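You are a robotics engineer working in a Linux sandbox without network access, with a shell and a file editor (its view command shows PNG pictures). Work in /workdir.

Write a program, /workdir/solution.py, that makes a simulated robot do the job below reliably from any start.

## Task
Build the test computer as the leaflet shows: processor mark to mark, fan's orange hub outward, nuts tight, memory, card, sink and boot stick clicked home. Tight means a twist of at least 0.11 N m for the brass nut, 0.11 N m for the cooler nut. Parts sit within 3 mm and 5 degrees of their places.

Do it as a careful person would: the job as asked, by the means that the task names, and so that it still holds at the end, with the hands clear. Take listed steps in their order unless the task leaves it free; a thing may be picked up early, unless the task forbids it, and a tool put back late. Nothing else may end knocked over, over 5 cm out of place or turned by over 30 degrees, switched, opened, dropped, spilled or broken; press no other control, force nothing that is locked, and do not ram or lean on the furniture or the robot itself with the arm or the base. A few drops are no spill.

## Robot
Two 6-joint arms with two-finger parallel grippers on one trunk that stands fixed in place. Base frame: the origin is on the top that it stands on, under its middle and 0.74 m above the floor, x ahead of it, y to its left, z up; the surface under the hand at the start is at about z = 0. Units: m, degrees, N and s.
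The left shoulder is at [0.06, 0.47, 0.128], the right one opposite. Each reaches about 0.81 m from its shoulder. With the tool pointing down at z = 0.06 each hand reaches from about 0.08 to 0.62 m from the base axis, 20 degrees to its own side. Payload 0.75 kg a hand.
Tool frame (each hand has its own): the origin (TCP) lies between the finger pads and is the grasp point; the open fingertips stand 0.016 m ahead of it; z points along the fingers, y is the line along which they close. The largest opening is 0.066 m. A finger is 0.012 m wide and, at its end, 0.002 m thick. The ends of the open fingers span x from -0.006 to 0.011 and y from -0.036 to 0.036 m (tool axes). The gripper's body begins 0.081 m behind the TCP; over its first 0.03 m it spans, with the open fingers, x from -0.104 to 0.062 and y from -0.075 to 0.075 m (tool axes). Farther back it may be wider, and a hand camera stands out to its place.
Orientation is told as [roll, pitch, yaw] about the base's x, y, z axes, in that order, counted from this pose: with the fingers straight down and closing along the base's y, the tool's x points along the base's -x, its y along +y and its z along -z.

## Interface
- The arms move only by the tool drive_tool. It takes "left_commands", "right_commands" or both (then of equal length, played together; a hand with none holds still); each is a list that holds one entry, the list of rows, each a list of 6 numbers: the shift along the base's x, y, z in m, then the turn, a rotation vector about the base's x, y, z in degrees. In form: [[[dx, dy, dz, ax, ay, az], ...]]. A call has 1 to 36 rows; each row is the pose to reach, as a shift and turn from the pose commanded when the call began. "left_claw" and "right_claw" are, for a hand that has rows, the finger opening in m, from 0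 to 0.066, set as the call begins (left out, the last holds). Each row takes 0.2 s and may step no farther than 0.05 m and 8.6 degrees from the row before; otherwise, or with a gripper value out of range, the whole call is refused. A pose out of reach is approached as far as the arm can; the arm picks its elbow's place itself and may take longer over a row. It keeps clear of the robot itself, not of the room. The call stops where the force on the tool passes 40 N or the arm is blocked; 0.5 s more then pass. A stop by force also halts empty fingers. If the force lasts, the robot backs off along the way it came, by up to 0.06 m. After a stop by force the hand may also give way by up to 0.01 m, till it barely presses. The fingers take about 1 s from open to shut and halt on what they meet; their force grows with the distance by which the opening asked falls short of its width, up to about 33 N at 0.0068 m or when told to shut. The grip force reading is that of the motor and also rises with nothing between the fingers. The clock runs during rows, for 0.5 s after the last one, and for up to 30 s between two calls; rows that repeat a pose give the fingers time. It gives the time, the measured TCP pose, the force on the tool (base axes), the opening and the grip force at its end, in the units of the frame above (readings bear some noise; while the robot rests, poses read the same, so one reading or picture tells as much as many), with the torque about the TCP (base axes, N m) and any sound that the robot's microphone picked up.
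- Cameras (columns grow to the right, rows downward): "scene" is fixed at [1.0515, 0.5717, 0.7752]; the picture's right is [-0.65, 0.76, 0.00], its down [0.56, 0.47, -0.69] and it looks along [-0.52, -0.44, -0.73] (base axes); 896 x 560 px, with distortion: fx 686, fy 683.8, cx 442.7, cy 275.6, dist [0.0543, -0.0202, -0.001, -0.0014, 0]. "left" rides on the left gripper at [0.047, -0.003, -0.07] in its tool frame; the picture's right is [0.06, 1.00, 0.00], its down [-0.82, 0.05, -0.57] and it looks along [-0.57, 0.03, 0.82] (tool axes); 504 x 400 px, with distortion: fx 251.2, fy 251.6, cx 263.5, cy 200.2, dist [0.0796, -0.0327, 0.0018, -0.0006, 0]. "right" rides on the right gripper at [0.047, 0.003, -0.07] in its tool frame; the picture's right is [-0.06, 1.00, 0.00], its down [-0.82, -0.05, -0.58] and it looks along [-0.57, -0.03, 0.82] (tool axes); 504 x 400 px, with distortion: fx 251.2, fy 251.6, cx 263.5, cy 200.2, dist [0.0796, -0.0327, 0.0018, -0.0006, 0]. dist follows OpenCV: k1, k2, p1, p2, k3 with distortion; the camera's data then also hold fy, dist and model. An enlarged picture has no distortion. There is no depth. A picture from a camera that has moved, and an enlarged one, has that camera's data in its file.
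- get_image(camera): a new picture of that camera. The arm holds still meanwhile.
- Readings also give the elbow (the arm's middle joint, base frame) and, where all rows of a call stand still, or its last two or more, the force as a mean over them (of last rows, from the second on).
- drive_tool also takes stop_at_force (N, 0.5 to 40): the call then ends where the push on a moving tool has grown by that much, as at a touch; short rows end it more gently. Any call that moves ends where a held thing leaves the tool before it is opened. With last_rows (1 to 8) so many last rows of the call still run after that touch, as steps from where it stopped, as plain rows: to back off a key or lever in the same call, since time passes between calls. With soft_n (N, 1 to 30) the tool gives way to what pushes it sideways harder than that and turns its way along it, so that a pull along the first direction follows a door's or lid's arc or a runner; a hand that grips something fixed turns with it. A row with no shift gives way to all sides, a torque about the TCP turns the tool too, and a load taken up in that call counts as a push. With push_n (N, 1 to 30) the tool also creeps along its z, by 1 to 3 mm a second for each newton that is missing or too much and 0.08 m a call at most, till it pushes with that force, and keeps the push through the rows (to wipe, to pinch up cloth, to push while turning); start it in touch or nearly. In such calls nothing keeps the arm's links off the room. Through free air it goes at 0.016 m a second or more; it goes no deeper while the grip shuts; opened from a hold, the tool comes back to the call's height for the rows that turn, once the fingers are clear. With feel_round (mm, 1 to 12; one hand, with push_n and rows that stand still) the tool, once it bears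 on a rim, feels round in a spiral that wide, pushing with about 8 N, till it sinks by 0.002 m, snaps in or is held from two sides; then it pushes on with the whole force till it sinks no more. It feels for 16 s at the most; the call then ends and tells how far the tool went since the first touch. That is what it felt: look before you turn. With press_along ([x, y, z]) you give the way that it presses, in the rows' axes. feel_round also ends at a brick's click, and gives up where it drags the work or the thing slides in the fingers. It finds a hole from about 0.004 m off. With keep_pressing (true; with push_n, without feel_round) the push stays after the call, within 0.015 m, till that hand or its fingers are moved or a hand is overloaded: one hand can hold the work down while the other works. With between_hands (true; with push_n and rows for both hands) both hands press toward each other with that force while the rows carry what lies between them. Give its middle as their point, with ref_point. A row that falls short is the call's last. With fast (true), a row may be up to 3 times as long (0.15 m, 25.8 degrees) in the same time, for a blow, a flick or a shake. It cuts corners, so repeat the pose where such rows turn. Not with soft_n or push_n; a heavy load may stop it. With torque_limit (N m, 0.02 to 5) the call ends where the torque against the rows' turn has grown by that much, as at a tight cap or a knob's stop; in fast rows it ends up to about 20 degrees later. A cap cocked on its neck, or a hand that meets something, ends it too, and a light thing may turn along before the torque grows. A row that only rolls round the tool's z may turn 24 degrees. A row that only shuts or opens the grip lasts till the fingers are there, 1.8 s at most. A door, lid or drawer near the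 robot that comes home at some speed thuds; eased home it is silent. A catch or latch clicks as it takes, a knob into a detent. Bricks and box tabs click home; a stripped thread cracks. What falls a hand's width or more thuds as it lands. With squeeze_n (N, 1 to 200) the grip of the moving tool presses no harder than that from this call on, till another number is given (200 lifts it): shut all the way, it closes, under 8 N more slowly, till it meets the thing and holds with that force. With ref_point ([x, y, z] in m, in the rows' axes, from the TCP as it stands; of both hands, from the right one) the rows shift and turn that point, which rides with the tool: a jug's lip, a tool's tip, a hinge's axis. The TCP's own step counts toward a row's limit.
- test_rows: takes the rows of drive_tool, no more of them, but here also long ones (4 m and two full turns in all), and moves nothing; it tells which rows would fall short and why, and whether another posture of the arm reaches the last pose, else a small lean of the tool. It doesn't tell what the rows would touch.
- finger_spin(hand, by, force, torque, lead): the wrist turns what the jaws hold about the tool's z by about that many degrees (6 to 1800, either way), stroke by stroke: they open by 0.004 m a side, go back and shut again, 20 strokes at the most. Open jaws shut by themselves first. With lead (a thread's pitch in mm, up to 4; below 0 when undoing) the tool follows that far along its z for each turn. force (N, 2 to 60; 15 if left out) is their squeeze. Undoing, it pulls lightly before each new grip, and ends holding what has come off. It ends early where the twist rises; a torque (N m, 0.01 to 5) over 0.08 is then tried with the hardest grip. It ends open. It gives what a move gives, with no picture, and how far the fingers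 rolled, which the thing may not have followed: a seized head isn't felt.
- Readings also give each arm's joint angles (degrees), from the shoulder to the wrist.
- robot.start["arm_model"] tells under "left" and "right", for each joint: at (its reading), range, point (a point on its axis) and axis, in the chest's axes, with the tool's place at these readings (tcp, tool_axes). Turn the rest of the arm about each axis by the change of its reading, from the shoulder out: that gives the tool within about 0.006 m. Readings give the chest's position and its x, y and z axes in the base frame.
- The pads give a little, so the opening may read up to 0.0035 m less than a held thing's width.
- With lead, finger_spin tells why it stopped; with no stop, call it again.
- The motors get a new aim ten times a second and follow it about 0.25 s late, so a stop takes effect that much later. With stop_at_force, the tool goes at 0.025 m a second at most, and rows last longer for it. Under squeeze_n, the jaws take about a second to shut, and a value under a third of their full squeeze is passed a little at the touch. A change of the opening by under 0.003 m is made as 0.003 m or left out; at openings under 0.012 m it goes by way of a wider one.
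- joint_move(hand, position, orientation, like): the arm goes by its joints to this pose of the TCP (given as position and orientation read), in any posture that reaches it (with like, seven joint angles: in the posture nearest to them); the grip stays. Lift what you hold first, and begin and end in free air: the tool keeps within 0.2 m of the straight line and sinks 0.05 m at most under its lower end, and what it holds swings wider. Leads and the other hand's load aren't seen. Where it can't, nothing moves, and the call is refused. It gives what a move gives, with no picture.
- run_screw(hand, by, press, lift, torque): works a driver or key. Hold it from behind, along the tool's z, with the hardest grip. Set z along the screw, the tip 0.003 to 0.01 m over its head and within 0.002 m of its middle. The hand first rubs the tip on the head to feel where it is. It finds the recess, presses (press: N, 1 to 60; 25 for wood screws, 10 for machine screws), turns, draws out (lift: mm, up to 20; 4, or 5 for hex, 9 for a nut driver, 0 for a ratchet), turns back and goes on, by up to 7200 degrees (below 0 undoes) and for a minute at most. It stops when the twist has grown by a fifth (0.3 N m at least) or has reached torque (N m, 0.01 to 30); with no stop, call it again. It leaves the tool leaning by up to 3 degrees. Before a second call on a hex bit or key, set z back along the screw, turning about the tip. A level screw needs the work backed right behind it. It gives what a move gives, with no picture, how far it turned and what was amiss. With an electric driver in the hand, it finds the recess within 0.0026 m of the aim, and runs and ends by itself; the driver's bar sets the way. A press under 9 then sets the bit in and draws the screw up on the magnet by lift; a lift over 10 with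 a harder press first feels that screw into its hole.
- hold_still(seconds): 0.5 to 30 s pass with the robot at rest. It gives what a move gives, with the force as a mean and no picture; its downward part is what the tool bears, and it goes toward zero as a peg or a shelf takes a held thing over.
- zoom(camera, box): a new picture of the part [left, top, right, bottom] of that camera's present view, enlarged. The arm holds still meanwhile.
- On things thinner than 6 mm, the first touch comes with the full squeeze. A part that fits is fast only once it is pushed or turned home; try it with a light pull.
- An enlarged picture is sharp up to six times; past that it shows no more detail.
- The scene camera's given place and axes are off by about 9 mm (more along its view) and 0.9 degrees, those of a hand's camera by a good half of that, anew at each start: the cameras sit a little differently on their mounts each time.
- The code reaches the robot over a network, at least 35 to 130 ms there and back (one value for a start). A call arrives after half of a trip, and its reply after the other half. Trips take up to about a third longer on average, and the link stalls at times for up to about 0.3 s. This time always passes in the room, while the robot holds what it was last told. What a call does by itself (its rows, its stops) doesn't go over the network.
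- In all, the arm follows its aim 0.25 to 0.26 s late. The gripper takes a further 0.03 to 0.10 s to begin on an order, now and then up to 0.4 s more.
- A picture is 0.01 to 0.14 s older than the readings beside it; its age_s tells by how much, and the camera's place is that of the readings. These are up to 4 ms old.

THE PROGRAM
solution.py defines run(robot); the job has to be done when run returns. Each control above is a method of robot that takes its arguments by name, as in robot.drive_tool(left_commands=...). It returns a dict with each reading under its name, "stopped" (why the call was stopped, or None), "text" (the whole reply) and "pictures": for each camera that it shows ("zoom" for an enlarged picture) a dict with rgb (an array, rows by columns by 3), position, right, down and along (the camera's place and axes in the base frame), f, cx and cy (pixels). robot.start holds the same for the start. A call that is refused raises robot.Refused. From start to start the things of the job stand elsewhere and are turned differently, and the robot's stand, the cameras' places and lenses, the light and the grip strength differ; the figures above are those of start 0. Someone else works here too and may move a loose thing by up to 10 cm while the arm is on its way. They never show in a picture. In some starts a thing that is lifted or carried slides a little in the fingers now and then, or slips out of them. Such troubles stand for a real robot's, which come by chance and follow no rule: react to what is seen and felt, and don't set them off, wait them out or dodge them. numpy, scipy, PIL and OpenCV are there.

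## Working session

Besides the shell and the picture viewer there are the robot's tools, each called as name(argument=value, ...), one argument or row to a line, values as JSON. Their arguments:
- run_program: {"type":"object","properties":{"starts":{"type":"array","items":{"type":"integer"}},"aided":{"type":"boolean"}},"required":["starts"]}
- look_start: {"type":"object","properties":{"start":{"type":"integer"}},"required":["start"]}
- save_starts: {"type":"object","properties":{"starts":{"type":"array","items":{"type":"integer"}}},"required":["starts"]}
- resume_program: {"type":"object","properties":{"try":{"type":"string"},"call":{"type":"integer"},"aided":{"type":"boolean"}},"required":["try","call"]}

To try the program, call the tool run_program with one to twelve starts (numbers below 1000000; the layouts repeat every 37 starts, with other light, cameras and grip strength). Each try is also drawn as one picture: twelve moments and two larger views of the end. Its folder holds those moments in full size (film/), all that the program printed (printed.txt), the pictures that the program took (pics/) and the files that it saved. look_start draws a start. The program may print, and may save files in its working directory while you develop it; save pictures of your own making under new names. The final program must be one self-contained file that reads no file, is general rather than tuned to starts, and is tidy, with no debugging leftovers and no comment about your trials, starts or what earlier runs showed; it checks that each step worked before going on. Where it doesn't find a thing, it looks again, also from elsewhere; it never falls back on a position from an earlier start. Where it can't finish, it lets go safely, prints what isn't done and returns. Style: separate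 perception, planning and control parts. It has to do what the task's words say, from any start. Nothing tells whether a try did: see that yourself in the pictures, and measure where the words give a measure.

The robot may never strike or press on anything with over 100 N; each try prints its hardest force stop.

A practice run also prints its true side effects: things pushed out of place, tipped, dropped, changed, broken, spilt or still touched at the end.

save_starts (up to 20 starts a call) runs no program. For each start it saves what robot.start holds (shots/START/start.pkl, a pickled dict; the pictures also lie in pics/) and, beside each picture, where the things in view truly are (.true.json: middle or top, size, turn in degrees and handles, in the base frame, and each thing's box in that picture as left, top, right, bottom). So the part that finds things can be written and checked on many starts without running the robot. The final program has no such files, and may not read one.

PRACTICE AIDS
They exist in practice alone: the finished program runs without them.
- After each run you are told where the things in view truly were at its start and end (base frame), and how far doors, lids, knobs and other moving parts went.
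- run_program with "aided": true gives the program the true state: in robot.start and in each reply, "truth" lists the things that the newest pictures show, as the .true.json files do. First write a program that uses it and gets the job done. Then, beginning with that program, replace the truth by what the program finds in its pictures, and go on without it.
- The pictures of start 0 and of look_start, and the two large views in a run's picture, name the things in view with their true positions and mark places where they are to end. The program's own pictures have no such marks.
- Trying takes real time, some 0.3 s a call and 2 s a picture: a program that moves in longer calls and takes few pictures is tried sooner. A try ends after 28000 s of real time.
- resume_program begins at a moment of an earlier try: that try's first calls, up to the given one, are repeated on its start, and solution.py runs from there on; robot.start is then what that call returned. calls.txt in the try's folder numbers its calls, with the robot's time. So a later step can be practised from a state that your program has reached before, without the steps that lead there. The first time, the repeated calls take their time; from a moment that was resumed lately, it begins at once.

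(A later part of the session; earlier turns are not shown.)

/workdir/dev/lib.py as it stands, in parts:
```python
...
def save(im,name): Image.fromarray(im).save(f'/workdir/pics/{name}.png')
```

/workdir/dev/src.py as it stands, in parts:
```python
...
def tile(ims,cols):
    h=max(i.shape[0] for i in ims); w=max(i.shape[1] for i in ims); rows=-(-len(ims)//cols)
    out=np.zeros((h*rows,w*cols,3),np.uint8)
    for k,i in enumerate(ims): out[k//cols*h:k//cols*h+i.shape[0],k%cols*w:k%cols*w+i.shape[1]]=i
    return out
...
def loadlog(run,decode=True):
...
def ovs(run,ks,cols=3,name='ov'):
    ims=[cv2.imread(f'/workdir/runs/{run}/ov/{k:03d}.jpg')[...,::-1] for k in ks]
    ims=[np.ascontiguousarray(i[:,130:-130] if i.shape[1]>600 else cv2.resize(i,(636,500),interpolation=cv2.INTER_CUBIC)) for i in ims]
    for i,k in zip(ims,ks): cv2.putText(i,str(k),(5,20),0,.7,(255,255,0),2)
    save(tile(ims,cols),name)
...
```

```bash
cd /workdir; cat > /tmp/f.py <<'EOF'
from src import *
ovs('016_start148',[366,375,379],3,'t')
EOF
./py /tmp/f.py; grep -h ' cooler nut: ' runs/016_*/log.txt | grep -v -E '^cooler' | awk '{print $4,$7,$8}' | sed 's/s=//' | awk '{b=int($3*10)/10; c[$1" "b]++} END{for(k in c) print k,c[k]}' | sort | tr '\n' ';'; sed -n 1,215p src/c_vision.py
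```

```text
left 0.1 2;left 0.2 7;left 0.3 23;left 0.4 18;left 0.5 19;left 0.6 47;left 0.7 108;left 0.8 21;left 0.9 3;right 0.1 5;right 0.2 12;right 0.3 13;right 0.4 45;right 0.5 75;right 0.6 39;right 0.7 1;scene 0 24;scene 0.2 2;scene 0.3 14;scene 0.4 4;scene 0.5 8;scene 0.6 9;scene 0.7 22;scene 0.8 21;scene 0.9 6;# ======================================================================================
# Perception: pictures, drawings of the models, and fitting one to the other
# ======================================================================================

NEAR = 0.012


class View:
    """A picture without distortion and the camera that took it."""

    def __init__(self, picture, camera):
        self.f, self.centre = picture["f"], np.array([picture["cx"], picture["cy"]], float)
        self.rgb = np.asarray(picture["rgb"])
        if "dist" in picture:
            lens = np.array([[self.f, 0, self.centre[0]], [0, picture["fy"], self.centre[1]], [0, 0, 1]])
            self.f *= 1.04
            plain = np.array([[self.f, 0, self.centre[0]], [0, self.f, self.centre[1]], [0, 0, 1]])
            maps = cv2.initUndistortRectifyMap(lens, np.array(picture["dist"], float), None, plain,
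                                               self.rgb.shape[1::-1], cv2.CV_32FC1)
            self.rgb = cv2.remap(self.rgb, *maps, cv2.INTER_CUBIC, borderMode=cv2.BORDER_REPLICATE)
        self.size = np.array(self.rgb.shape[1::-1])
        self.camera, self.pose = camera, camera.pose
        self._tones, self._gradients = {}, {}

    def project(self, points):
        local = carry(inverse(self.pose), points)
        depth = local[..., 2]
        return local[..., :2] / np.maximum(depth, 1e-4)[..., None] * self.f + self.centre, depth

    def slopes(self, pixels):
        return (pixels - self.centre) / self.f

    def rays(self, pixels):
        slopes = self.slopes(np.asarray(pixels, float))
        return np.concatenate([slopes, np.ones_like(slopes[..., :1])], axis=-1) @ self.pose[:3, :3].T

    def on_level(self, pixels, height):
        rays = self.rays(pixels)
        return self.pose[:3, 3] + rays * (height - self.pose[2, 3]) / rays[..., 2:]

    def inside(self, pixels, margin=0):
        return ((pixels >= margin) & (pixels <= self.size - 1 - margin)).all(axis=-1)

    def tones(self, blur):
        if blur not in self._tones:
            self._tones[blur] = cv2.GaussianBlur(tone(self.rgb), (0, 0), blur)
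        return self._tones[blur]

    def gradients(self, blur):
        """The steps in tone across and down the picture, on the scale of the blur."""
        if blur not in self._gradients:
            self._gradients[blur] = [cv2.Sobel(self.tones(blur), cv2.CV_32F, *order, scale=2.5 * blur / 8)
                                     for order in ((1, 0), (0, 1))]
        return self._gradients[blur]


def camera_pose(picture):
    left, _, right = np.linalg.svd(np.array([picture["right"], picture["down"], picture["along"]], float).T)
    return pose(left @ right, picture["position"])


def tone(rgb):
    """Colours on a scale on which a change of light is nearly a constant offset."""
    return np.log(np.asarray(rgb, np.float32) + 25)


def sample(image, pixels):
    pixels = pixels.astype(np.float32)
    return cv2.remap(image, pixels[..., 0], pixels[..., 1], cv2.INTER_LINEAR, borderMode=cv2.BORDER_REPLICATE)


@dataclass
class Hits:
    depth: np.ndarray
    body: np.ndarray
    normal: np.ndarray
    colour: np.ndarray

    def shaded(self):
        return self.colour * (0.72 + 0.28 * self.normal[:, 2:])


def cast(view, pixels, bodies):
    """What the rays through these pixels meet first among bodies, a list of (shape, pose)."""
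    count = len(pixels)
    hits = Hits(np.full(count, np.inf), np.full(count, -1), np.zeros((count, 3)), np.zeros((count, 3)))
    rays = view.rays(pixels)
    for index, (shape, place) in enumerate(bodies):
        corners, depth = view.project(carry(place, shape.bounds))
        low, high = corners.min(axis=1), corners.max(axis=1)
        ahead = depth.max(axis=1) > NEAR
        cut = depth.min(axis=1) < 1e-3
        low[cut], high[cut] = -1e6, 1e6
        solids = np.flatnonzero(ahead & (high >= 0).all(axis=1) & (low <= view.size).all(axis=1))
        if not len(solids):
            continue
        low, high = low[solids], high[solids]
        near = np.flatnonzero(((pixels >= low.min(axis=0)) & (pixels <= high.max(axis=0))).all(axis=1))
        u, v = pixels[near, :1], pixels[near, 1:]
        ray, solid = np.nonzero((u >= low[:, 0]) & (u <= high[:, 0]) & (v >= low[:, 1]) & (v <= high[:, 1]))
        if not len(ray):
            continue
        ray, solid = near[ray], solids[solid]
        counts = shape.plane_count[solid]
        pair, rank = ranges(counts)
        plane = shape.first_plane[solid][pair] + rank
        normals = shape.planes[:, :3] @ place[:3, :3].T
        outside = shape.planes[:, :3] @ carry(inverse(place), view.pose[:3, 3]) + shape.planes[:, 3]
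        slope = np.einsum("ij,ij->i", normals[plane], rays[ray[pair]]) + 1e-12
        reach = -outside[plane] / slope
        starts = np.cumsum(counts) - counts
        entering = np.where(slope < 0, reach, -np.inf)
        enter = np.maximum.reduceat(entering, starts)
        leave = np.minimum.reduceat(np.where(slope < 0, np.inf, reach), starts)
        face = np.maximum.reduceat(np.where(entering == enter[pair], plane, 0), starts)
        met = np.flatnonzero((enter < leave) & (enter > NEAR) & (enter < hits.depth[ray]))
        met = met[np.argsort(-enter[met], kind="stable")]
        hits.depth[ray[met]] = enter[met]
        hits.body[ray[met]] = index
        hits.normal[ray[met]] = normals[face[met]]
        hits.colour[ray[met]] = shape.colours[solid[met]]
    return hits


@dataclass
class Outline:
    """Points on the visible edges of some bodies, and the step in colour expected across each."""
    points: np.ndarray
    tangents: np.ndarray
    steps: np.ndarray


def image_normals(view, points, tangents):
    pixels, depth = view.project(points)
    along = unit(view.project(points + 1e-4 * tangents)[0] - pixels)
    return pixels, along[:, ::-1] * [1, -1], depth


def outline(view, bodies, others, spacing, gap=1.5, limit=900):
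    """Edge points of bodies, about spacing pixels apart, that neither they nor others hide."""
    eye = view.pose[:3, 3]
    found = []
    for index, (shape, place) in enumerate(bodies):
        ends = carry(place, shape.edge_ends)
        normals = shape.edge_normals @ place[:3, :3].T
        facing = np.einsum("ijk,ik->ij", normals, eye - ends[:, 0]) > 0
        sharp = (normals[:, 0] * normals[:, 1]).sum(axis=1) < 0.85
        pixels, depth = view.project(ends)
        wanted = np.where(sharp, facing.any(axis=1), facing[:, 0] != facing[:, 1]) & (depth.max(axis=1) > NEAR)
        wanted &= (depth.min(axis=1) < NEAR) | ((pixels.max(axis=1) > 0) & (pixels.min(axis=1) < view.size)).all(axis=1)
        span = ends[:, 1] - ends[:, 0]
        sight = unit(ends.mean(axis=1) - eye)
        length = np.linalg.norm(np.cross(span, sight), axis=1) * view.f / np.maximum(depth.mean(axis=1), 0.06)
        scatter = (np.arange(len(length)) * 0.618) % 1
        counts = np.where(wanted & (length > 0.5), np.floor(length / spacing + scatter), 0).astype(int)
        edge, rank = ranges(counts)
        points = ends[edge, 0] + span[edge] * ((rank + 0.5) / counts[edge])[:, None]
        found.append((points, unit(span[edge]), np.full(len(edge), index)))
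    points, tangents, body = (np.concatenate(column) for column in zip(*found))
    pixels, normals, depth = image_normals(view, points, tangents)
    keep = np.flatnonzero(view.inside(pixels, 4) & (depth > NEAR))
    if len(keep) > 2 * limit:
        keep = keep[np.linspace(0, len(keep) - 1, 2 * limit).astype(int)]
    count = len(keep)
    sides = np.concatenate([pixels[keep] - gap * normals[keep], pixels[keep] + gap * normals[keep]])
    hits = cast(view, sides, bodies + others)
    met = np.isfinite(hits.depth)
    spots = eye + view.rays(sides) * np.where(met, hits.depth, 0)[:, None]
    own = np.tile(points[keep], (2, 1))
    on_face = met & (np.abs(((spots - own) * hits.normal).sum(axis=1)) < 0.15 * MM)
    on_face &= (np.linalg.norm(spots - own, axis=1) < 12 * gap * np.tile(depth[keep], 2) / view.f)
    on_face &= hits.body == np.tile(body[keep], 2)
    hidden = ~on_face & (hits.depth < np.tile(depth[keep], 2) - 0.5 * MM - 4 * gap * np.tile(depth[keep], 2) / view.f)
    first, second = slice(0, count), slice(count, None)
    colours = tone(hits.shaded())
    steps = np.where((met[first] & met[second])[:, None], colours[second] - colours[first], 0)
    flat = ((hits.normal[first] * hits.normal[second]).sum(axis=1) > 0.9) & (np.abs(steps).max(axis=1) < 0.03)
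    flat &= np.abs(((spots[first] - spots[second]) * hits.normal[first]).sum(axis=1)) < 2 * MM
    good = (on_face[first] | on_face[second]) & ~hidden[first] & ~hidden[second] & ~flat
    return Outline(points[keep[good]], tangents[keep[good]], steps[good])


def edge_strength(changes, steps):
    """How well changes of tone (..., points, offsets, 3) suit the steps that the model expects."""
    size = np.linalg.norm(changes, axis=-1)
    expected = np.linalg.norm(steps, axis=-1)[:, None]
    agreement = np.einsum("...ijk,ik->...ij", changes, unit(steps)) / (size + 1e-6)
    certainty = np.clip((expected - 0.35) / 0.7, 0, 1)
    return size * (1 - certainty + certainty * np.clip(0.4 + agreement, 0, 1))


def nearby_edges(view, pixels, normals, steps, reach, blur):
    """Edges along each normal within reach: their offsets and strengths (zero where there is none)."""
    offsets = np.arange(-reach - 2, reach + 3) * max(1.0, blur * 0.75)
    line = pixels[:, None] + offsets[None, :, None] * normals[:, None]
    side = 1.5 * blur * normals[:, None, ::-1] * [1, -1]
    image = view.tones(blur)
    profile = sample(image, line) + sample(image, line + side) + sample(image, line - side)
    strength = edge_strength((profile[:, 2:] - profile[:, :-2]) / 3, steps)
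    before, middle, after = strength[:, :-2], strength[:, 1:-1], strength[:, 2:]
    peak = (middle > before) & (middle >= after)
    fraction = np.where(peak, 0.5 * (before - after) / np.minimum(before - 2 * middle + after, -1e-9), 0)
    return offsets[2:-2] + fraction * (offsets[1] - offsets[0]), np.where(peak, middle, 0)


def motion_rows(view, points, normals, centre):
    """Pixels that each point moves along its normal for a shift and a turn about centre."""
    pixels, depth = view.project(points)
    pull = np.c_[normals, -(normals * view.slopes(pixels)).sum(axis=1)] * (view.f / depth)[:, None]
    pull = pull @ view.pose[:3, :3].T
    return np.c_[pull, np.cross(points - centre, pull)]


def spread(shifts, turns):
    """Covariance of a pose from standard deviations in millimetres and degrees."""
```

View /workdir/pics/t.png

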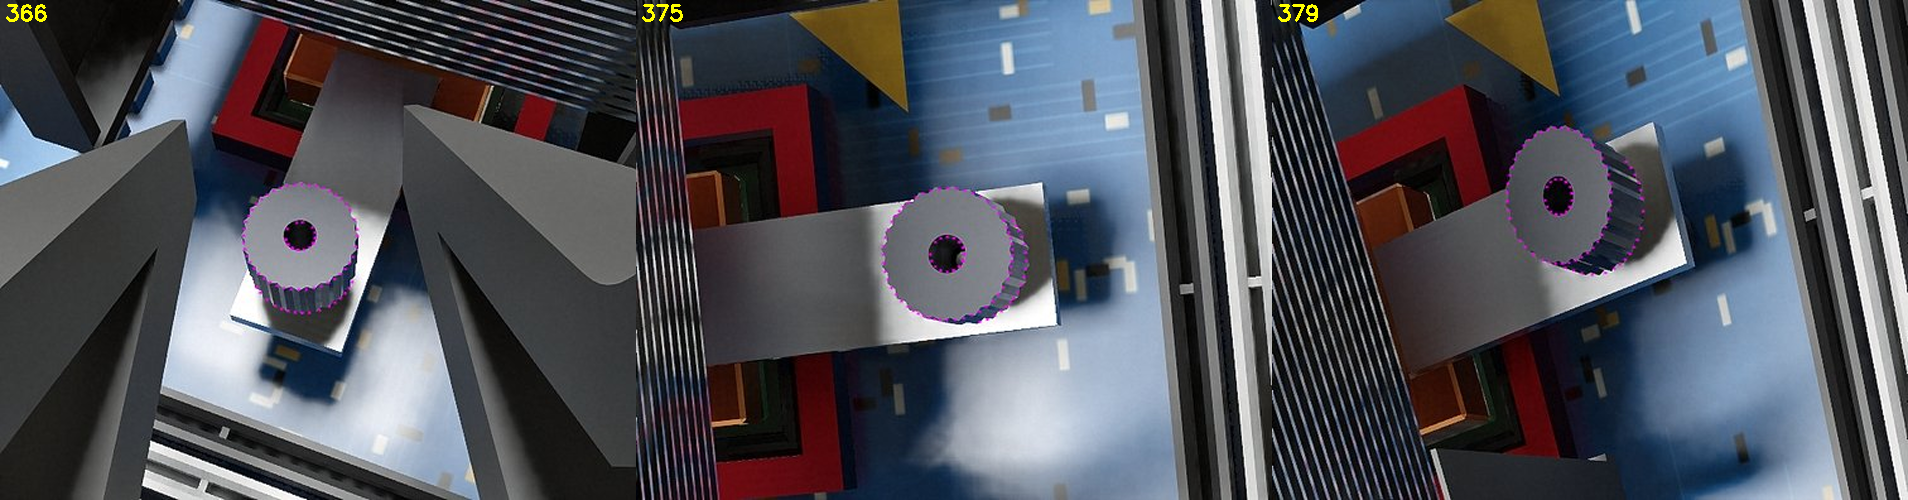

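```bash
cd /workdir; sed -n 215,400p src/c_vision.py
```

```text
    """Covariance of a pose from standard deviations in millimetres and degrees."""
    return np.diag(np.r_[np.broadcast_to(shifts, 3) * MM, np.broadcast_to(turns, 3) * DEG] ** 2) + 1e-14 * np.eye(6)


def motion(step, centre):
    return shift(step[:3]) @ turn_about(step[3:], centre)


def tracer(view, bodies, others):
    """A function that draws the outline of bodies after a change of their pose."""
    return lambda change, spacing, limit: outline(view, [(shape, change @ place) for shape, place in bodies],
                                                  others, spacing, limit=limit)


def finger_tracer(view, tool, opening):
    """The same for the edges along which the dark fingers stand out in their own camera's picture."""
    shares = np.linspace(0.04, 0.96, 24)[:, None, None]
    ends = np.concatenate([FINGER_EDGES * [1, side, 1] + Y * side * opening / 2 for side in (1, -1)])
    inner = np.repeat([[0.002, side * (opening / 2 + 0.005), -0.005] for side in (1, -1)], len(FINGER_EDGES), axis=0)

    def trace(change, spacing, limit):
        place = change @ tool
        points = carry(place, ends[:, 0] + shares * (ends[:, 1] - ends[:, 0])).reshape(-1, 3)
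        tangents = np.tile(unit(ends[:, 1] - ends[:, 0]) @ place[:3, :3].T, (len(shares), 1))
        pixels, normals, depth = image_normals(view, points, tangents)
        inward = ((view.project(carry(place, np.tile(inner, (len(shares), 1))))[0] - pixels) * normals).sum(axis=1)
        seen = view.inside(pixels, 6) & (depth > NEAR)
        return Outline(points[seen], tangents[seen], -np.sign(inward[seen, None]) * np.ones(3))
    return trace


@dataclass
class Fit:
    """A rigid correction about a centre, how sure it is, and how well the pictures bear it out."""
    step: np.ndarray
    centre: np.ndarray
    information: np.ndarray
    support: float
    count: int
    surprise: float

    @property
    def change(self):
        return motion(self.step, self.centre)


def edge_scores(view, edges, steps, centre, blur):
    """For each trial step: the summed strength of the picture's edges under the moved outline."""
    turns = Rotation.from_rotvec(steps[:, 3:]).as_matrix()
    to_camera = view.pose[:3, :3].T
    origin = (centre + steps[:, :3] - view.pose[:3, 3]) @ to_camera.T
    local = (to_camera @ turns).astype(np.float32) @ (edges.points - centre).T.astype(np.float32)
    local += origin[:, :, None]
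    scale = view.f / np.maximum(local[:, 2], NEAR)
    u, v = local[:, 0] * scale + np.float32(view.centre[0]), local[:, 1] * scale + np.float32(view.centre[1])
    normals = image_normals(view, edges.points, edges.tangents)[1].astype(np.float32)
    across, down = (cv2.remap(image, u.astype(np.float32), v.astype(np.float32), cv2.INTER_LINEAR)
                    for image in view.gradients(blur))
    changes = across * normals[:, :1] + down * normals[:, 1:]
    lengthwise = np.abs(across * normals[:, 1:] - down * normals[:, :1]).sum(axis=2).T
    strength = np.maximum(edge_strength(changes.transpose(1, 0, 2), edges.steps.astype(np.float32)) - 0.3 * lengthwise, 0)
    return (strength / (strength + 0.25)).sum(axis=0)


def search(view, edges, centre, prior, random, tries=1200, keep=30):
    """The likeliest steps within the prior, found by narrowing a cloud of trial steps on ever sharper pictures."""
    if len(edges.points) < 6:
        return np.zeros((1, 6))
    rows = motion_rows(view, edges.points, image_normals(view, edges.points, edges.tangents)[1], centre)
    root = np.linalg.cholesky(prior)
    sizes, axes = np.linalg.eigh((rows @ root).T @ (rows @ root) / len(rows))
    pixels, basis = np.sqrt(np.maximum(sizes, 1e-9)), root @ axes
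    if pixels.max() < 1.0:
        return np.zeros((1, 6))
    blur = max(1.0, np.round(np.prod(np.sort(np.maximum(pixels, 1))[-3:]) ** (1 / 3) / 3))
    cloud = random.normal(size=(2 * tries, 6)) * np.where(pixels > blur / 2, 1.15, 0.3)
    cloud[0] = 0
    for _ in range(12):
        scores = edge_scores(view, edges, cloud @ basis.T, centre, blur) / len(rows)
        best = cloud[np.argsort(-(scores - 0.002 * (cloud ** 2).sum(axis=1)))]
        best = distinct(best[:8 * keep], pixels, 0.8 * blur)[:keep]
        if blur <= 1 and len(cloud) < tries:
            break
        jitter = np.minimum(0.6 * blur / pixels, 0.5)
        blur = max(1.0, np.floor(blur / 1.4))
        parents = best[(random.random(tries // 2) ** 2 * len(best)).astype(int)]
        cloud = np.concatenate([best, parents + random.normal(size=parents.shape) * jitter])
    return distinct(best, pixels, 4)[:3] @ basis.T


def distinct(ranked, scales, distance):
    """The ranked points without those that lie close to a better one."""
    close = np.linalg.norm((ranked[:, None] - ranked[None]) * scales, axis=2) < distance
    kept = []
    for index in range(len(ranked)):
        if not close[index, kept].any():
            kept.append(index)
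    return ranked[kept]


def polish(view, trace, centre, prior, step, reaches=(4, 3, 3, 2, 2)):
    """Least squares of the distances between the model's edges and the picture's, under the prior."""
    firmness = np.linalg.inv(prior)
    for stage, reach in enumerate(reaches):
        if stage in (0, 2):
            drawn = motion(step, centre)
            edges = trace(drawn, 3, 450)
            if len(edges.points) < 6:
                return Fit(np.zeros(6), centre, np.zeros((6, 6)), 0.0, 0, 0.0)
        change = motion(step, centre) @ inverse(drawn)
        points = carry(change, edges.points)
        pixels, normals, _ = image_normals(view, points, edges.tangents @ change[:3, :3].T)
        offsets, strength = nearby_edges(view, pixels, normals, edges.steps, int(reach) + 1, 0.8)
        strength = strength / (strength + 0.12) * (strength > 0.025)
        pick = np.arange(len(points)), (strength * np.exp(-2 * (offsets / reach) ** 2)).argmax(axis=1)
        miss = offsets[pick]
        weight = strength[pick] / (1 + (miss / (0.25 * reach)) ** 2) ** 2 / (0.4 * reach) ** 2
        rows = motion_rows(view, points, normals, centre + step[:3])
        information = rows.T @ (rows * weight[:, None])
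        step = step + np.linalg.solve(information + firmness, rows.T @ (weight * miss) - firmness @ step)
    support = (np.minimum(strength[pick] / 0.4, 1) * np.exp(-0.5 * (miss / 0.8) ** 2)).mean()
    return Fit(step, centre, information, support, len(points), np.sqrt(step @ firmness @ step))


def best_fit(fits):
    most = max(found.count for found in fits) + 1
    return max(fits, key=lambda found: found.support * (found.count / most) ** 0.3 - 0.004 * found.surprise ** 2)


def fit(view, trace, centre, prior, effort=1):
    """The rigid correction that makes a traced outline agree best with the view; more effort for wide priors."""
    random = np.random.default_rng(0)
    edges = trace(at(), 5, 260)
    steps = [step for _ in range(effort) for step in search(view, edges, centre, prior, random)]
    best = best_fit([polish(view, trace, centre, prior, step) for step in steps])
    if effort > 1:
        steps = search(view, trace(best.change, 5, 260), centre + best.step[:3], prior / 9, random)
        best = best_fit([best] + [polish(view, trace, centre, prior, best.step + step) for step in steps])
    return best


@dataclass
class Sighting:
    """A pose, the doubt left, and how well the edges, the colours and how many of the views bear it out."""
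    place: np.ndarray
    doubt: np.ndarray
    support: float
    colours: float
    witnesses: int

    @property
    def merit(self):
        return self.support + 0.12 * self.colours


def fit_in_all(sights, shape, place, prior):
    """Fit a shape in several views in turn, twice over."""
    def fit_in(sight, doubt, effort):
        centre = carry(place, (shape.low + shape.high) / 2)
        return fit(sight.view, tracer(sight.view, [(shape, place)], sight.bodies), centre, doubt + spread(0.7, 0.3), effort)

    for doubt, effort in ((prior, 2), (prior / 4, 1)):
        for sight in sights:
            found = fit_in(sight, doubt, effort)
            if found.count >= 25 and found.support > 0.35:
                place = found.change @ place
                doubt = np.linalg.inv(np.linalg.inv(doubt) + np.linalg.solve(np.eye(6) + found.information @ spread(1, 1.5),
                                                                             found.information))
    fits = [fit_in(sight, spread(0.3, 0.3), 1) for sight in sights]
    note("all", dd(at(), place), [(round(found.support, 2), found.count) for found in fits]) if DEBUG else None
    weights = np.sqrt([found.count for found in fits]) + 1e-6
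    colours = [sight.score(shape, place[:3, :3], place[None, :3, 3])[0] for sight in sights]
    return Sighting(place, doubt, np.average([found.support for found in fits], weights=weights),
                    np.average(colours, weights=weights), sum(found.count >= 25 and found.support > 0.42 for found in fits))


def likeness(tones, expected, light, hue):
    """The log-likelihood of tones where others are expected, with some scatter in lightness and in hue. Shadows darken."""
    miss = tones - expected
    level = miss.mean(axis=-1)
    tint = ((miss - level[..., None]) ** 2).sum(axis=-1)
    level = level / (light + 0.07 * (level < 0))
    return -8 * np.log1p(level ** 2 / 15) - 3 * np.log1p(tint / hue ** 2 / 4) - np.log(light * hue ** 2)


class Clues:
```

```bash
cd /workdir; grep -n -A8 'def nut' src/b_models.py; grep -n -E '^[A-Z_, ]+ = ' src/b_models.py | cut -c1-220; grep -n -A42 '^class Solid' src/a_geometry.py | head -5; grep -n -A14 '^def prism\|^def cylinder\|^def disc\|^def rod' src/a_geometry.py
```

```text
114:def nut(colour):
115-    return Shape([rod((0, 0), 7.87, (2.9, 12.9), colour, sides=24), rod((0, 0), 4.5, (0, 2.9), colour, exact=False),
116-                  spot(0, 0, 2.1, 12.9, tuple(0.35 * np.array(colour)))])
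117-
118-
119-def coin():
120-    return Shape([rod((0, 10), 10, (-1.6, 1.6), STEEL, axis=0, sides=32)])
121-
122-
5:BLUE, DARK_BLUE, TEAL, GREEN = (50, 125, 190), (65, 100, 160), (40, 150, 150), (60, 125, 85)
6:WHITE, PALE, STEEL, ALLOY = (225, 225, 225), (205, 205, 203), (185, 185, 185), (170, 172, 177)
7:GREY, SLATE, BLACK, HOLE = (150, 150, 152), (105, 105, 108), (50, 50, 52), (14, 14, 14)
8:RED, YELLOW, BRASS, COPPER = (190, 45, 55), (220, 200, 75), (190, 155, 65), (180, 110, 55)
9:CREAM, BROWN, ORANGE, MAT = (210, 203, 182), (80, 50, 42), (200, 108, 55), (145, 178, 158)
10:SHINY = (BRASS, COPPER, STEEL)
49:TRAY_X, TRAY_Y, TRAY_FLOOR, TRAY_RIM = (-147.6, 175.3), (195.1, 445.1), 4.0, 11.0
50:BOARD_STUDS = ((-80, -142), (82, 58))
51:POST = (-66, 89)
52:STANDOFFS = ((-80, -22), (-80, 58), (20, -137), (20, -42), (82, -142))
53:BAYS = ((55, 115), (55, 145))
54:COOLER_STUDS = ((20, 52), (20, -52))
55:MEMORY_SLOTS = tuple((21, -104.2 + 9 * index) for index in range(4))
197:FINGER_EDGES = np.array([[[8.44, 1.83, 15.2], [18.35, 24.06, -35]], [[-27.06, 7.03, -55], [-1.32, -0.11, 15.2]],
199:BLADES = {side: blade(side) for side in (1, -1)}
200:KNUCKLES = {side: knuckle(side) for side in (1, -1)}
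201:PALM = Shape([box((-21, 21), (-75, 75), (-107, -81), BLACK, False), box((-30, 29), (-26, 26), (-205, -81), BLACK, False),
203:LENS = Shape([box((37, 62), (-13, 13), (-92, -68), BLACK, False)])
204:LINKS = (Shape([box((-25, 25), (-45, 45), (-30, 310), BLACK, False), box((-25, 85), (-45, 45), (270, 325), BLACK, False)]),
206:PLINTH = Shape([rod((0, 0), 112, (-128, -108), BLACK, exact=False), rod((0, 0), 65, (-108, 20), BLACK, exact=False)])
207:BEHIND_LEAFLET = Shape([Solid(np.array([(x, y, z) for x, z in ((-151, 0), (-271, 285), (-420, 285), (-420, 0))
209:PAD = np.array([3.3, 0, 11.3]) * MM
210:TIP = np.array([[-1.3, 0, 15.3], [8.4, 0, 15.3]]) * MM
211:NARROWEST, WIDEST = 0.0122, 0.066
96:class Solid:
97-    """A convex piece of a thing: its corners in millimetres and its colour."""
98-    corners: np.ndarray
99-    colour: tuple
100-    exact: bool = True
113:def rod(centre, radius, span, colour, axis=2, sides=20, exact=True):
114-    """A cylinder along one axis; centre holds the two other coordinates in cyclic order."""
115-    angles = (np.arange(sides) + 0.5) * 2 * np.pi / sides
116-    corners = np.array([[centre[0] + radius * np.cos(a), centre[1] + radius * np.sin(a), end]
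117-                        for end in span for a in angles])
118-    return Solid(np.roll(corners, axis + 1, axis=1), colour, exact)
119-
120-
121-def walls(xs, ys, zs, thickness, colour):
122-    """Four walls inside the given outline."""
123-    (x0, x1), (y0, y1), t = xs, ys, thickness
124-    return [box((x0, x0 + t), ys, zs, colour), box((x1 - t, x1), ys, zs, colour),
125-            box(xs, (y0, y0 + t), zs, colour), box(xs, (y1 - t, y1), zs, colour)]
126-
127-
```

```bash
cd /workdir; awk '/===== 0/,0' runs/016_start151/log.txt | grep -v -E 'crept' | sed -e 's/  */ /g' | cut -c1-130 | head -42; cat > /tmp/f.py <<'EOF'
from src import *
L=loadlog('016_start151',False)
ims=[]
for i in range(79,100):
    p=L[i][2]['pictures'].get('zoom')
    if p is None: continue
    im=cv2.imdecode(p['rgb'],1); 
    if im.shape[1]>600: im=im[:,90:-90]
    im=cv2.resize(im,(504,396)); cv2.putText(im,str(i),(5,20),0,.7,(255,255,0),2); ims.append(im)
save(tile(ims[:6],3),'t')
EOF
./py /tmp/f.py
```

```text
[64 82] ===== 0 main board
[64 82] ROUTE main board [('r', 2, 15), ('r', 2, 15)] False
[64 82] travel right 15 1.46
[68 95] #38 right trays: ok s=0.84 n=144 z=2.9 [-2.1 0.2 -0.8] [0.1 0.5 0.1]
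[68 95] #39 right main board: ok s=0.58 n=477 z=2.5 [ 0.7 -0.5 0.7] [-0.6 -0. -0.3]
[74 100] at grasp 2.25 False [-1.17 0.2 -1.89] [-5.09 -1.3 6.41]
[75 101] grip main board 44.2 44.5 33.2
[78 103] #40 right main board: ok s=0.77 n=391 z=4.1 [ 2.8 -0. 1.7] [ 0.4 -0.6 0.1]
[78 103] taken [ 0.69 -0.61 -7.6 ] 44.2 [ 1.2 0. 0.7 0.4 0.4 -0. ]
[78 103] travel right 4 0.48
[79 107] STOPPED stopped in row 13 (right hand): the held thing left the tool; the commanded pose is now the measured one
[79 107] TEXT stopped in row 13 (right hand): the held thing left the tool; the commanded pose is now the measured one
main board: it slipped out of the right hand
[79 107] TROUBLE Dropped('it slipped out of the right hand') 
[82 109] #41 scene frame: ok s=0.67 n=491 z=0.3 [0. 0.1 0. ] [ 0. -0. -0.]
[85 116] #42 scene trays: ok s=0.75 n=358 z=0.9 [ 0. -0.1 0. ] [0. 0. 0.]
[87 132] #43 right trays: ok s=0.67 n=68 z=0.4 [0.3 0.3 0.2] [ 0. -0. -0.]
[89 141] #44 right trays: ok s=0.65 n=70 z=0.6 [0.3 0.2 0.2] [ 0. -0. -0.]
[91 151] #45 right trays: ok s=0.66 n=57 z=0.4 [ 0.1 -0. -0.2] [-0. -0. 0.]
[93 160] #46 right trays: ok s=0.63 n=103 z=0.4 [-0.3 0.3 -0.2] [-0. 0. 0.1]
[95 168] #47 right trays: ok s=0.66 n=172 z=0.3 [ 0.2 0. -0.3] [-0. -0. -0.]
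[97 180] #48 scene trays: ok s=0.69 n=366 z=1.0 [ 0. -0. 0.] [ 0. -0. -0.]
[97 180] guess main board [ 6. 91. 72.] 0.46 103 -0.24 -0.24
[98 180] #49 scene trays: ok s=0.74 n=482 z=1.5 [ 0. -0. 0.1] [0. 0. 0.]
[99 180] #50 scene trays: ok s=0.70 n=373 z=0.6 [ 0. -0. 0.] [ 0. -0. -0.]
[99 180] guess main board [ -48. -478. 47.] 0.48 91 0.52 0.52
[99 180] guess main board [-233. -444. 47.] 0.57 42 0.83 0.83
[100 180] #51 scene main board: NO s=0.35 n=57 z=0.6 [-0.4 0.9 -1. ] [-0.5 1.8 1.2]
[102 275] #52 right trays: ok s=0.67 n=286 z=0.6 [-0.6 -0.1 -0. ] [-0. 0. 0.1]
[102 275] guess main board [ 71. -306. 20.] 0.47 99 -0.62 -0.62
[104 293] #53 right trays: ok s=0.74 n=274 z=0.6 [-0.3 -0.1 -0.2] [0. 0.1 0. ]
[107 307] #54 right trays: ok s=0.70 n=371 z=1.0 [-0.2 -0.2 0.4] [ 0.1 0. -0. ]
[107 307] guess main board [-38. -23. 76.] 0.46 571 0.06 0.06
[109 319] #55 right trays: ok s=0.73 n=335 z=0.8 [ 0.4 -0.2 0. ] [-0. -0.1 -0. ]
[111 334] #56 right trays: ok s=0.79 n=304 z=0.6 [-0.2 0.2 -0.1] [0. 0.1 0. ]
[114 350] #57 left trays: ok s=0.69 n=183 z=1.1 [ 1.3 -1.1 0.3] [-0. -0.2 0. ]
[114 350] guess main board [-66. -76. 100.] 0.6 69 -0.44 -0.44
[116 371] #58 left trays: ok s=0.63 n=212 z=1.2 [-0.4 -0.9 0.2] [ 0. 0. -0.1]
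[116 371] guess main board [-49. -25. 77.] 0.58 124 0.22 0.22
[120 392] #59 right trays: ok s=0.92 n=91 z=1.3 [0.9 0.6 0.5] [ 0.1 -0.1 -0. ]
[123 416] #60 left trays: ok s=0.73 n=380 z=0.9 [-0.1 -0.8 -0.2] [ 0. -0. -0.]
[126 430] #61 right trays: ok s=0.69 n=386 z=1.4 [ 0.9 -0.5 0.7] [-0.1 -0. -0.1]
```

View /workdir/pics/t.png

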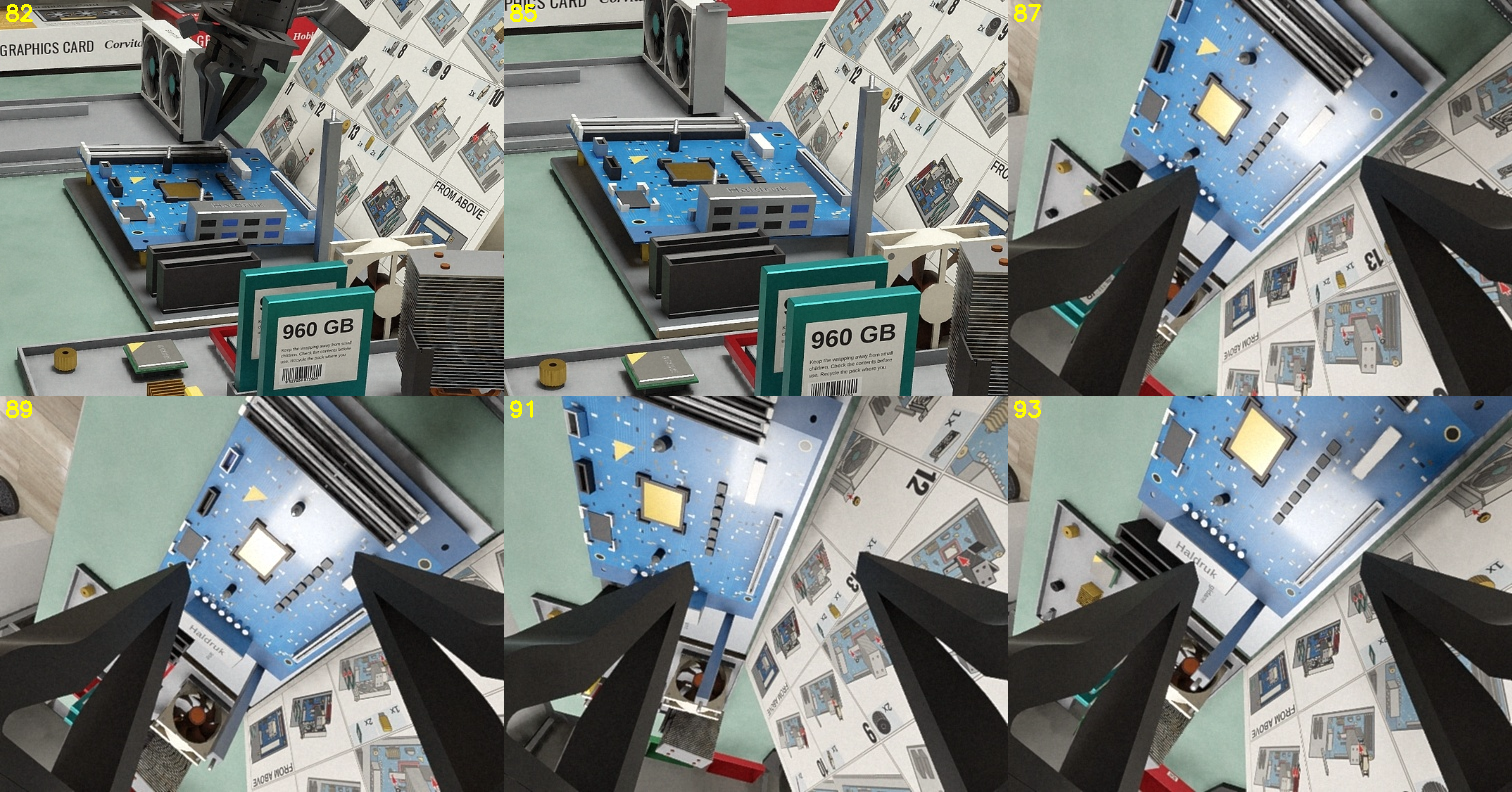

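```bash
cd /workdir; f(){ grep -v -E 'crept|guess|travel' | sed -e 's/  */ /g; s/np.True_/T/g' | cut -c1-135; }; awk '/===== 11/,0' runs/016_start154/log.txt | f | awk '/passed/,0' | head -44; echo; awk '/===== 12/,0' runs/016_start155/log.txt | f | awk '/passed/,0' | head -50
```

```text
[1077 1898] passed [-1.9 0.1 -2.3 -0.1 -1. 0. ]
[1080 1908] #350 right main board: ok s=0.54 n=131 z=0.6 [-0.1 -0.5 -0.1] [ 0. -0. -0.]
[1080 1908] #351 right memory stick: ok s=0.62 n=334 z=1.2 [-0.1 0. 0.4] [-0.4 0.2 -0.2]
[1081 1908] #352 scene main board: ok s=0.66 n=256 z=0.6 [0. 0.3 0. ] [ 0. -0. 0.]
[1081 1908] #353 scene memory stick: ok s=0.63 n=89 z=0.7 [ 0.1 0.2 -0.1] [0. 0. 0.1]
[1081 1908] sight [1 1 1 1] [-0.4 -0.1 18.4 -0.4 0.2 -0.5]
[1083 1910] #354 right main board: ok s=0.64 n=140 z=0.4 [-0.1 -0.1 -0.1] [ 0. -0. 0.]
[1083 1910] #355 right memory stick: ok s=0.62 n=332 z=0.9 [-0. 0. 0.3] [-0.1 0.5 -0. ]
[1084 1910] #356 scene main board: ok s=0.66 n=245 z=0.3 [0.1 0.1 0. ] [-0. -0. -0.]
[1084 1910] #357 scene memory stick: ok s=0.54 n=85 z=0.6 [-0. -0. 0.] [ 0.2 -0. -0. ]
[1084 1910] sight [1 1 1 1] [-0.4 0.5 9.6 -0.1 0.5 -0.3]
[1086 1913] enter 0 0.51
[1087 1914] lower -0.5 2 [0. 0.] 0.0 [ 1.6 0.5 3.3 0.5 -0.3 -0.2] [6.25 4.86 4.88]
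[1088 1915] lower 1.81 3 [1.3 0.02] 1.0 [ 1.7 0.6 3.1 0.5 -0.3 0.1] [-4.5 -3.48 3.52]
[1089 1916] lower 1.6 3 [-1.3 -0.02] 1.0 [ 0.8 0. 2.6 0.4 -0.1 -0.1] [ 0.11 -2.61 3.69]
[1090 1916] lower 1.14 3 [-1.3 -0.02] 2.5 [ 0.8 0.1 2.7 0.4 -0.1 -0.1] [10.15 5.84 5.06]
[1091 1917] lower 1.23 3 [-0.02 1.3 ] 1.0 [ 0.8 0.2 2.7 0.3 0. -0.1] [-6.93 -9.37 3.42]
[1092 1918] lower 1.15 3 [-0.02 1.3 ] 2.5 [ 1. 0.5 2.6 0.4 -0. -0.1] [-0.27 -2.21 7.4 ]
[1093 1919] lower 1.15 3 [ 0.02 -1.3 ] 1.0 [ 1.1 -0. 2.8 0.2 -0.1 -0.1] [3.64 4.28 3.49]
[1094 1920] lower 1.33 3 [ 0.02 -1.3 ] 2.5 [ 1. -0.3 2.9 0.2 -0.2 0.1] [3.85 5.47 4.39]
[1095 1921] lower 0.2 4 [0. 0.] 0.0 [ 0.9 -0.3 2.9 0.1 -0.2 -0. ] [-6.9 -7.08 5.42]
[1096 1921] lower 0.2 6 [0. 0.] 0.0 [ 0.8 0.2 2.7 0.3 -0.1 -0.1] [-4.07 -3.49 7.82]
[1097 1922] push 8 [ 0. -0. -0. 0. -0. 0.] [-0.35 -1.02 9.8 ]
[1098 1923] push 12 [ 0.1 0.1 -0.1 0. -0. 0. ] [-3.05 -3.31 11.81]
[1099 1924] push 16 [ 0.1 0.1 -0.3 0.1 0.2 0. ] [-4.75 -5.3 14.72]
[1100 1925] push 20 [ 0.2 0.1 -0.3 0. 0.2 0. ] [-3.63 -5.31 17.11]
[1101 1926] push 24 [ 0.2 0.1 -0.4 0. 0.3 0. ] [-6.63 -7.1 19.12]
[1102 1926] push 28 [ 0.3 0.2 -0.5 0. 0.4 0.2] [-6.61 -5.61 21.63]
[1103 1927] push 32 [ 0.3 0.2 -0.4 0. 0.4 0.2] [-7.01 -7.61 24.52]
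[1104 1928] push 36 [ 0.3 0.2 -0.5 0.1 0.4 0.1] [-6.39 -6.82 27.22]
[1105 1929] push 40 [ 0.4 0. -0.4 0.1 0.5 0.2] [-4.67 -4.93 29.62]
[1106 1930] push 44 [ 0.4 0.1 -0.5 0.2 0.5 0.3] [-2.23 -3.05 34.31]
[1107 1931] push 48 [ 0.4 -0. -0.6 0.2 0.6 0.3] [-3.01 -4.05 38.91]
[1107 1931] STUCK [0.8 0.4 2.1 0.5 0.5 0.2]
[1110 1932] #358 right main board: ok s=0.63 n=154 z=0.6 [0. 0. 0.3] [ 0. -0. 0.]
[1110 1932] #359 right memory stick: ok s=0.69 n=331 z=0.9 [-2.2 -0. 0.7] [-0.5 0.8 -0. ]
[1111 1932] #360 scene main board: ok s=0.69 n=235 z=0.3 [0. 0. 0.] [ 0. -0. -0.]
[1111 1932] #361 scene memory stick: ok s=0.75 n=78 z=1.1 [-0.7 0.2 0.5] [ 0.4 -0.3 0. ]
[1111 1932] sight [1 1 1 1] [-2.6 -1.1 10.1 -0. 0.3 0. ]
[1112 1934] enter 0 0.46
[1113 1935] lower -0.5 2 [0. 0.] 0.0 [ 1. 1. 4. 0. 0.1 -0. ] [-4.57 -4.49 8.82]
[1114 1936] lower 2.45 3 [1.3 0.02] 1.0 [ 0.9 0.7 4.2 -0.2 0.2 0.2] [-10.11 -7.06 4.34]
[1115 1937] lower 2.67 3 [-1.3 -0.02] 1.0 [-1.1 0.7 4. -0.1 0.6 -0.1] [9.33 6.66 0.06]
[1116 1938] lower 2.46 3 [-0.02 1.3 ] 1.0 [-0.3 0.9 3.9 -0.1 0.4 -0.1] [-8.51 -7.77 4.63]

[1119 1817] passed [-0.3 -0. 0.1 -0.1 -0.5 0. ]
[1124 1832] #358 right main board: ok s=0.55 n=132 z=1.0 [ 0.4 -1. 0.1] [ 0. 0. -0.1]
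[1124 1832] #359 right memory stick: ok s=0.79 n=333 z=0.9 [ 0.2 -0.1 0.4] [ 0.4 0.4 -0. ]
[1125 1832] #360 scene main board: ok s=0.56 n=258 z=0.7 [ 0. 0.4 -0. ] [0. 0. 0.]
[1125 1832] #361 scene memory stick: ok s=0.78 n=233 z=3.7 [-1.5 -0.2 0.4] [0.2 0.7 0. ]
[1125 1832] sight [1 1 1 1] [-1.4 -1. 16.7 -0.1 1. -0.1]
[1129 1836] #362 right main board: ok s=0.55 n=140 z=0.6 [-0.1 0.3 0.1] [ 0. -0. -0.]
[1129 1836] #363 right memory stick: ok s=0.78 n=340 z=0.9 [-0.2 0. 0.4] [-0. -0.3 -0. ]
[1130 1836] #364 scene main board: ok s=0.55 n=248 z=0.6 [ 0.2 -0.1 -0. ] [-0. 0. 0.]
[1130 1836] #365 scene memory stick: ok s=0.81 n=234 z=1.6 [ 0.1 -0.1 -0.1] [-0.1 0.5 -0. ]
[1130 1836] sight [1 1 1 1] [ 2.5 -0.2 9.9 -0.1 0.3 -0.3]
[1132 1839] enter 0 0.62
[1133 1840] lower -0.5 2 [0. 0.] 0.0 [ 0.8 0.5 2. -0.3 0. 0.2] [-5.19 -4.29 4.71]
[1134 1840] lower 0.51 3 [1.3 0.02] 1.0 [ 0.8 0.7 1.9 -0.3 0. 0.2] [-6.9 -5.79 4.72]
[1135 1841] lower 0.37 3 [-1.3 -0.02] 1.0 [-0.3 0.2 1.8 -0.2 0.2 -0. ] [ 5.12 5.99 -0.51]
[1136 1842] lower 0.28 3 [-0.02 1.3 ] 1.0 [-0.1 0.6 1.8 -0.1 0.2 -0. ] [-5.89 -5.29 7.52]
[1137 1843] lower 0.31 3 [ 0.02 -1.3 ] 1.0 [-0.3 0.6 1.9 -0.1 0.1 0. ] [4.14 7.58 4.39]
[1138 1844] lower 0.2 4 [0. 0.] 0.0 [-0.1 0.4 1.9 -0. 0. -0.2] [-2.58 -2.6 6.81]
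[1139 1844] lower 0.2 6 [0. 0.] 0.0 [ 0.1 0.4 1.8 -0.1 -0.1 -0.1] [-2.26 -0. 9.01]
[1140 1845] push 8 [ 0.1 -0. 0.1 -0.1 -0. 0.1] [-2.87 -2.6 9.21]
[1141 1846] push 12 [-0. 0.2 -0. -0.3 -0.2 0. ] [-2.47 -4.01 11.6 ]
[1142 1847] push 16 [ 0. 0.1 -0. -0.4 -0.1 0. ] [-3.95 -3.41 15.01]
[1143 1848] push 20 [-0.8 0.3 -0.7 -0.6 0. 0. ] [-3.04 -4.31 18.01]
[1144 1848] push 24 [-0.8 0.3 -0.7 -0.6 0. -0.1] [-4.13 -3.42 21.51]
[1145 1849] push 28 [-0.8 0.3 -0.7 -0.6 0. -0.2] [-4.62 -3.92 24.51]
[1146 1850] push 32 [-0.7 0.2 -0.6 -0.6 0. -0.2] [-5.42 -5.32 25.51]
[1147 1851] push 36 [-0.7 0.1 -0.6 -0.6 0.1 -0.2] [-2.09 -2.73 30.3 ]
[1148 1852] push 40 [-0.7 0. -0.5 -0.5 0.1 -0.4] [-4.29 -5.83 32.01]
[1149 1852] push 44 [-0.7 -0.2 -0.6 -0.5 0.2 -0.4] [-2.87 -4.24 37.51]
[1150 1853] push 48 [-0.6 -0.2 -0.5 -0.5 0.2 -0.4] [-3.36 -5.34 39.71]
[1155 1857] #366 right main board: ok s=0.48 n=154 z=0.6 [-0.1 -0.5 0.1] [-0. 0. 0.]
[1155 1857] #367 right memory stick: ok s=0.59 n=302 z=1.4 [-0.3 0.3 -1.4] [-1.4 -0.4 -0.1]
[1156 1857] #368 scene main board: ok s=0.52 n=270 z=0.4 [ 0. 0.1 -0. ] [-0. 0. 0.]
[1156 1857] #369 scene memory stick: NO s=0.27 n=205 z=1.6 [ 0.4 -0.1 -2.2] [-0.8 1.7 -0. ]
[1156 1857] REVIEW memory stick [T, np.False_] True 0.7 0.01 [-0. -0.7 -0.5 -1.4 -0.4 -0.1]
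[1159 1868] #370 right main board: ok s=0.54 n=379 z=1.1 [-0.2 0.3 -0.2] [ 0.1 -0.1 -0.2]
[1159 1868] #371 right memory stick: ok s=0.52 n=186 z=1.2 [ 0.1 0.4 -0.2] [-1.5 0.3 0.1]
[1164 1874] push 8 [ -1.4 -1.1 -10.6 -0.8 1.1 0. ] [0.11 0.2 1.8 ]
[1167 1876] #372 right main board: ok s=0.57 n=373 z=1.8 [ 0.1 0.5 -0. ] [ 0.3 -0.1 0. ]
[1167 1876] #373 right memory stick: ok s=0.57 n=231 z=1.6 [-0.1 0.3 1. ] [-2.5 -1.1 0.2]
[1168 1876] #374 scene main board: ok s=0.53 n=264 z=0.5 [ 0.2 -0.1 -0. ] [-0. 0. 0.]
[1168 1876] #375 scene memory stick: NO s=0.25 n=222 z=1.6 [-0.7 0.4 2.1] [-0.1 -0.8 0.2]
[1168 1876] REVIEW memory stick [T, np.False_] True 0.7 2.55 [ 0.4 -1.1 1.2 -2.5 -1.1 0.2]
memory stick: the memory stick isn't home
[1168 1876] TROUBLE Trouble("the memory stick isn't home") 
[1170 1879] #376 scene frame: ok s=0.61 n=364 z=0.5 [-0.2 -0.9 -0. ] [ 0. -0. -0.]
[1172 1884] #377 scene trays: ok s=0.75 n=498 z=0.8 [ 0. -0. 0.] [ 0. -0. 0.]
[1173 1884] #378 scene memory stick: ok s=0.72 n=192 z=2.4 [-0.9 -1.4 -2.6] [ 6. 3.8 -4.1]
[1174 1884] #379 scene trays: ok s=0.59 n=357 z=1.3 [ 0.1 0. -0.1] [ 0. -0. 0.]
[1174 1884] #380 scene frame: ok s=0.56 n=255 z=1.2 [ 0. 0.6 -0.1] [0. 0. 0.]
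```

```bash
cd /workdir; cat >> dev/src.py <<'EOF'
def raws(run,idx,cols=3,name='t',size=(504,396)):
    L=loadlog(run,False) if isinstance(run,str) else run; ims=[]
    for i in idx:
        p=L[i][2]['pictures'].get('zoom')
        if p is None: continue
        im=cv2.imdecode(p['rgb'],1)
        if im.shape[1]>600: im=im[:,90:-90]
        im=cv2.resize(im,size); cv2.putText(im,str(i),(5,20),0,.7,(255,255,0),2); ims.append(im)
    save(tile(ims,cols),name)
EOF
cat > /tmp/f.py <<'EOF'
from src import *
a=[cv2.imread(f'/workdir/runs/016_start155/ov/{k:03d}.jpg')[...,::-1] for k in (363,365,367,369)]+[cv2.imread(f'/workdir/runs/016_start154/ov/{k:03d}.jpg')[...,::-1] for k in (355,357)]
save(tile([cv2.resize(i[:,90:-90] if i.shape[1]>600 else i,(600,470),interpolation=cv2.INTER_CUBIC) for i in a],3),'t')
EOF
./py /tmp/f.py; grep -n -A16 '^def memory' src/b_models.py; grep -n -B1 -A3 'MEMORY_SLOTS' src/b_models.py | tail -12
```

```text
159:def memory():
160-    return Shape([bevelled((-63.1, 63.1), (-3.3, 3.3), (9, 40), RED, 0.95), box((-66.5, 66.5), (-0.8, 0.8), (0, 31), BLACK),
161-                  box((44, 60.2), (-3.5, 3.5), (9, 40.2), WHITE)])
162-
163-
164-def card():
165-    solids = [box((0.9, 30), (-80, 90.2), (12.2, 105.1), WHITE), box((-0.8, 0.8), (-80.2, 91.5), (8, 105.3), BLACK),
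166-              box((-0.8, 0.8), (-44.5, 44.5), (0, 8), BRASS, False), box((-2, 29), (96.2, 97.2), (4.9, 112), GREY),
167-              box((3.1, 24.7), (97.2, 122), (110.4, 112), STEEL), spot(14, 111, 2.9, 112, SLATE)]
168-    for y in (-37.1, 46.9):
169-        solids += [rod((y, 58.9), 38.3, (29.9, 30.02), BLACK, 0, 32), rod((y, 58.9), 10, (29.9, 30.05), TEAL, 0, 12, False)]
170-    return Shape(solids)
171-
172-
173-def boot_stick():
174-    return Shape([bevelled((-4.55, 4.55), (-9, 9), (11.5, 45.4), YELLOW, 1.5),
175-                  box((-2.25, 2.25), (-6, 6), (0, 11.5), STEEL, False)])
54-COOLER_STUDS = ((20, 52), (20, -52))
55:MEMORY_SLOTS = tuple((21, -104.2 + 9 * index) for index in range(4))
56-
57-
58-def trays():
--
107-        solids += [rod(centre, 4.45, (0, 15), BLACK), stud(*centre, 15, 25.3)]
108:    for index, centre in enumerate(MEMORY_SLOTS):
109-        solids += pocket(centre, (69.5, 3.6), (0, 7.2), 2.65, 1.1, BLACK if index % 2 else WHITE)
110-        solids += [box(about(centre[0] + end, 1.8), about(centre[1], 2.9), (0, 11), WHITE) for end in (-71.2, 71.2)]
111-    return Shape(solids)
```

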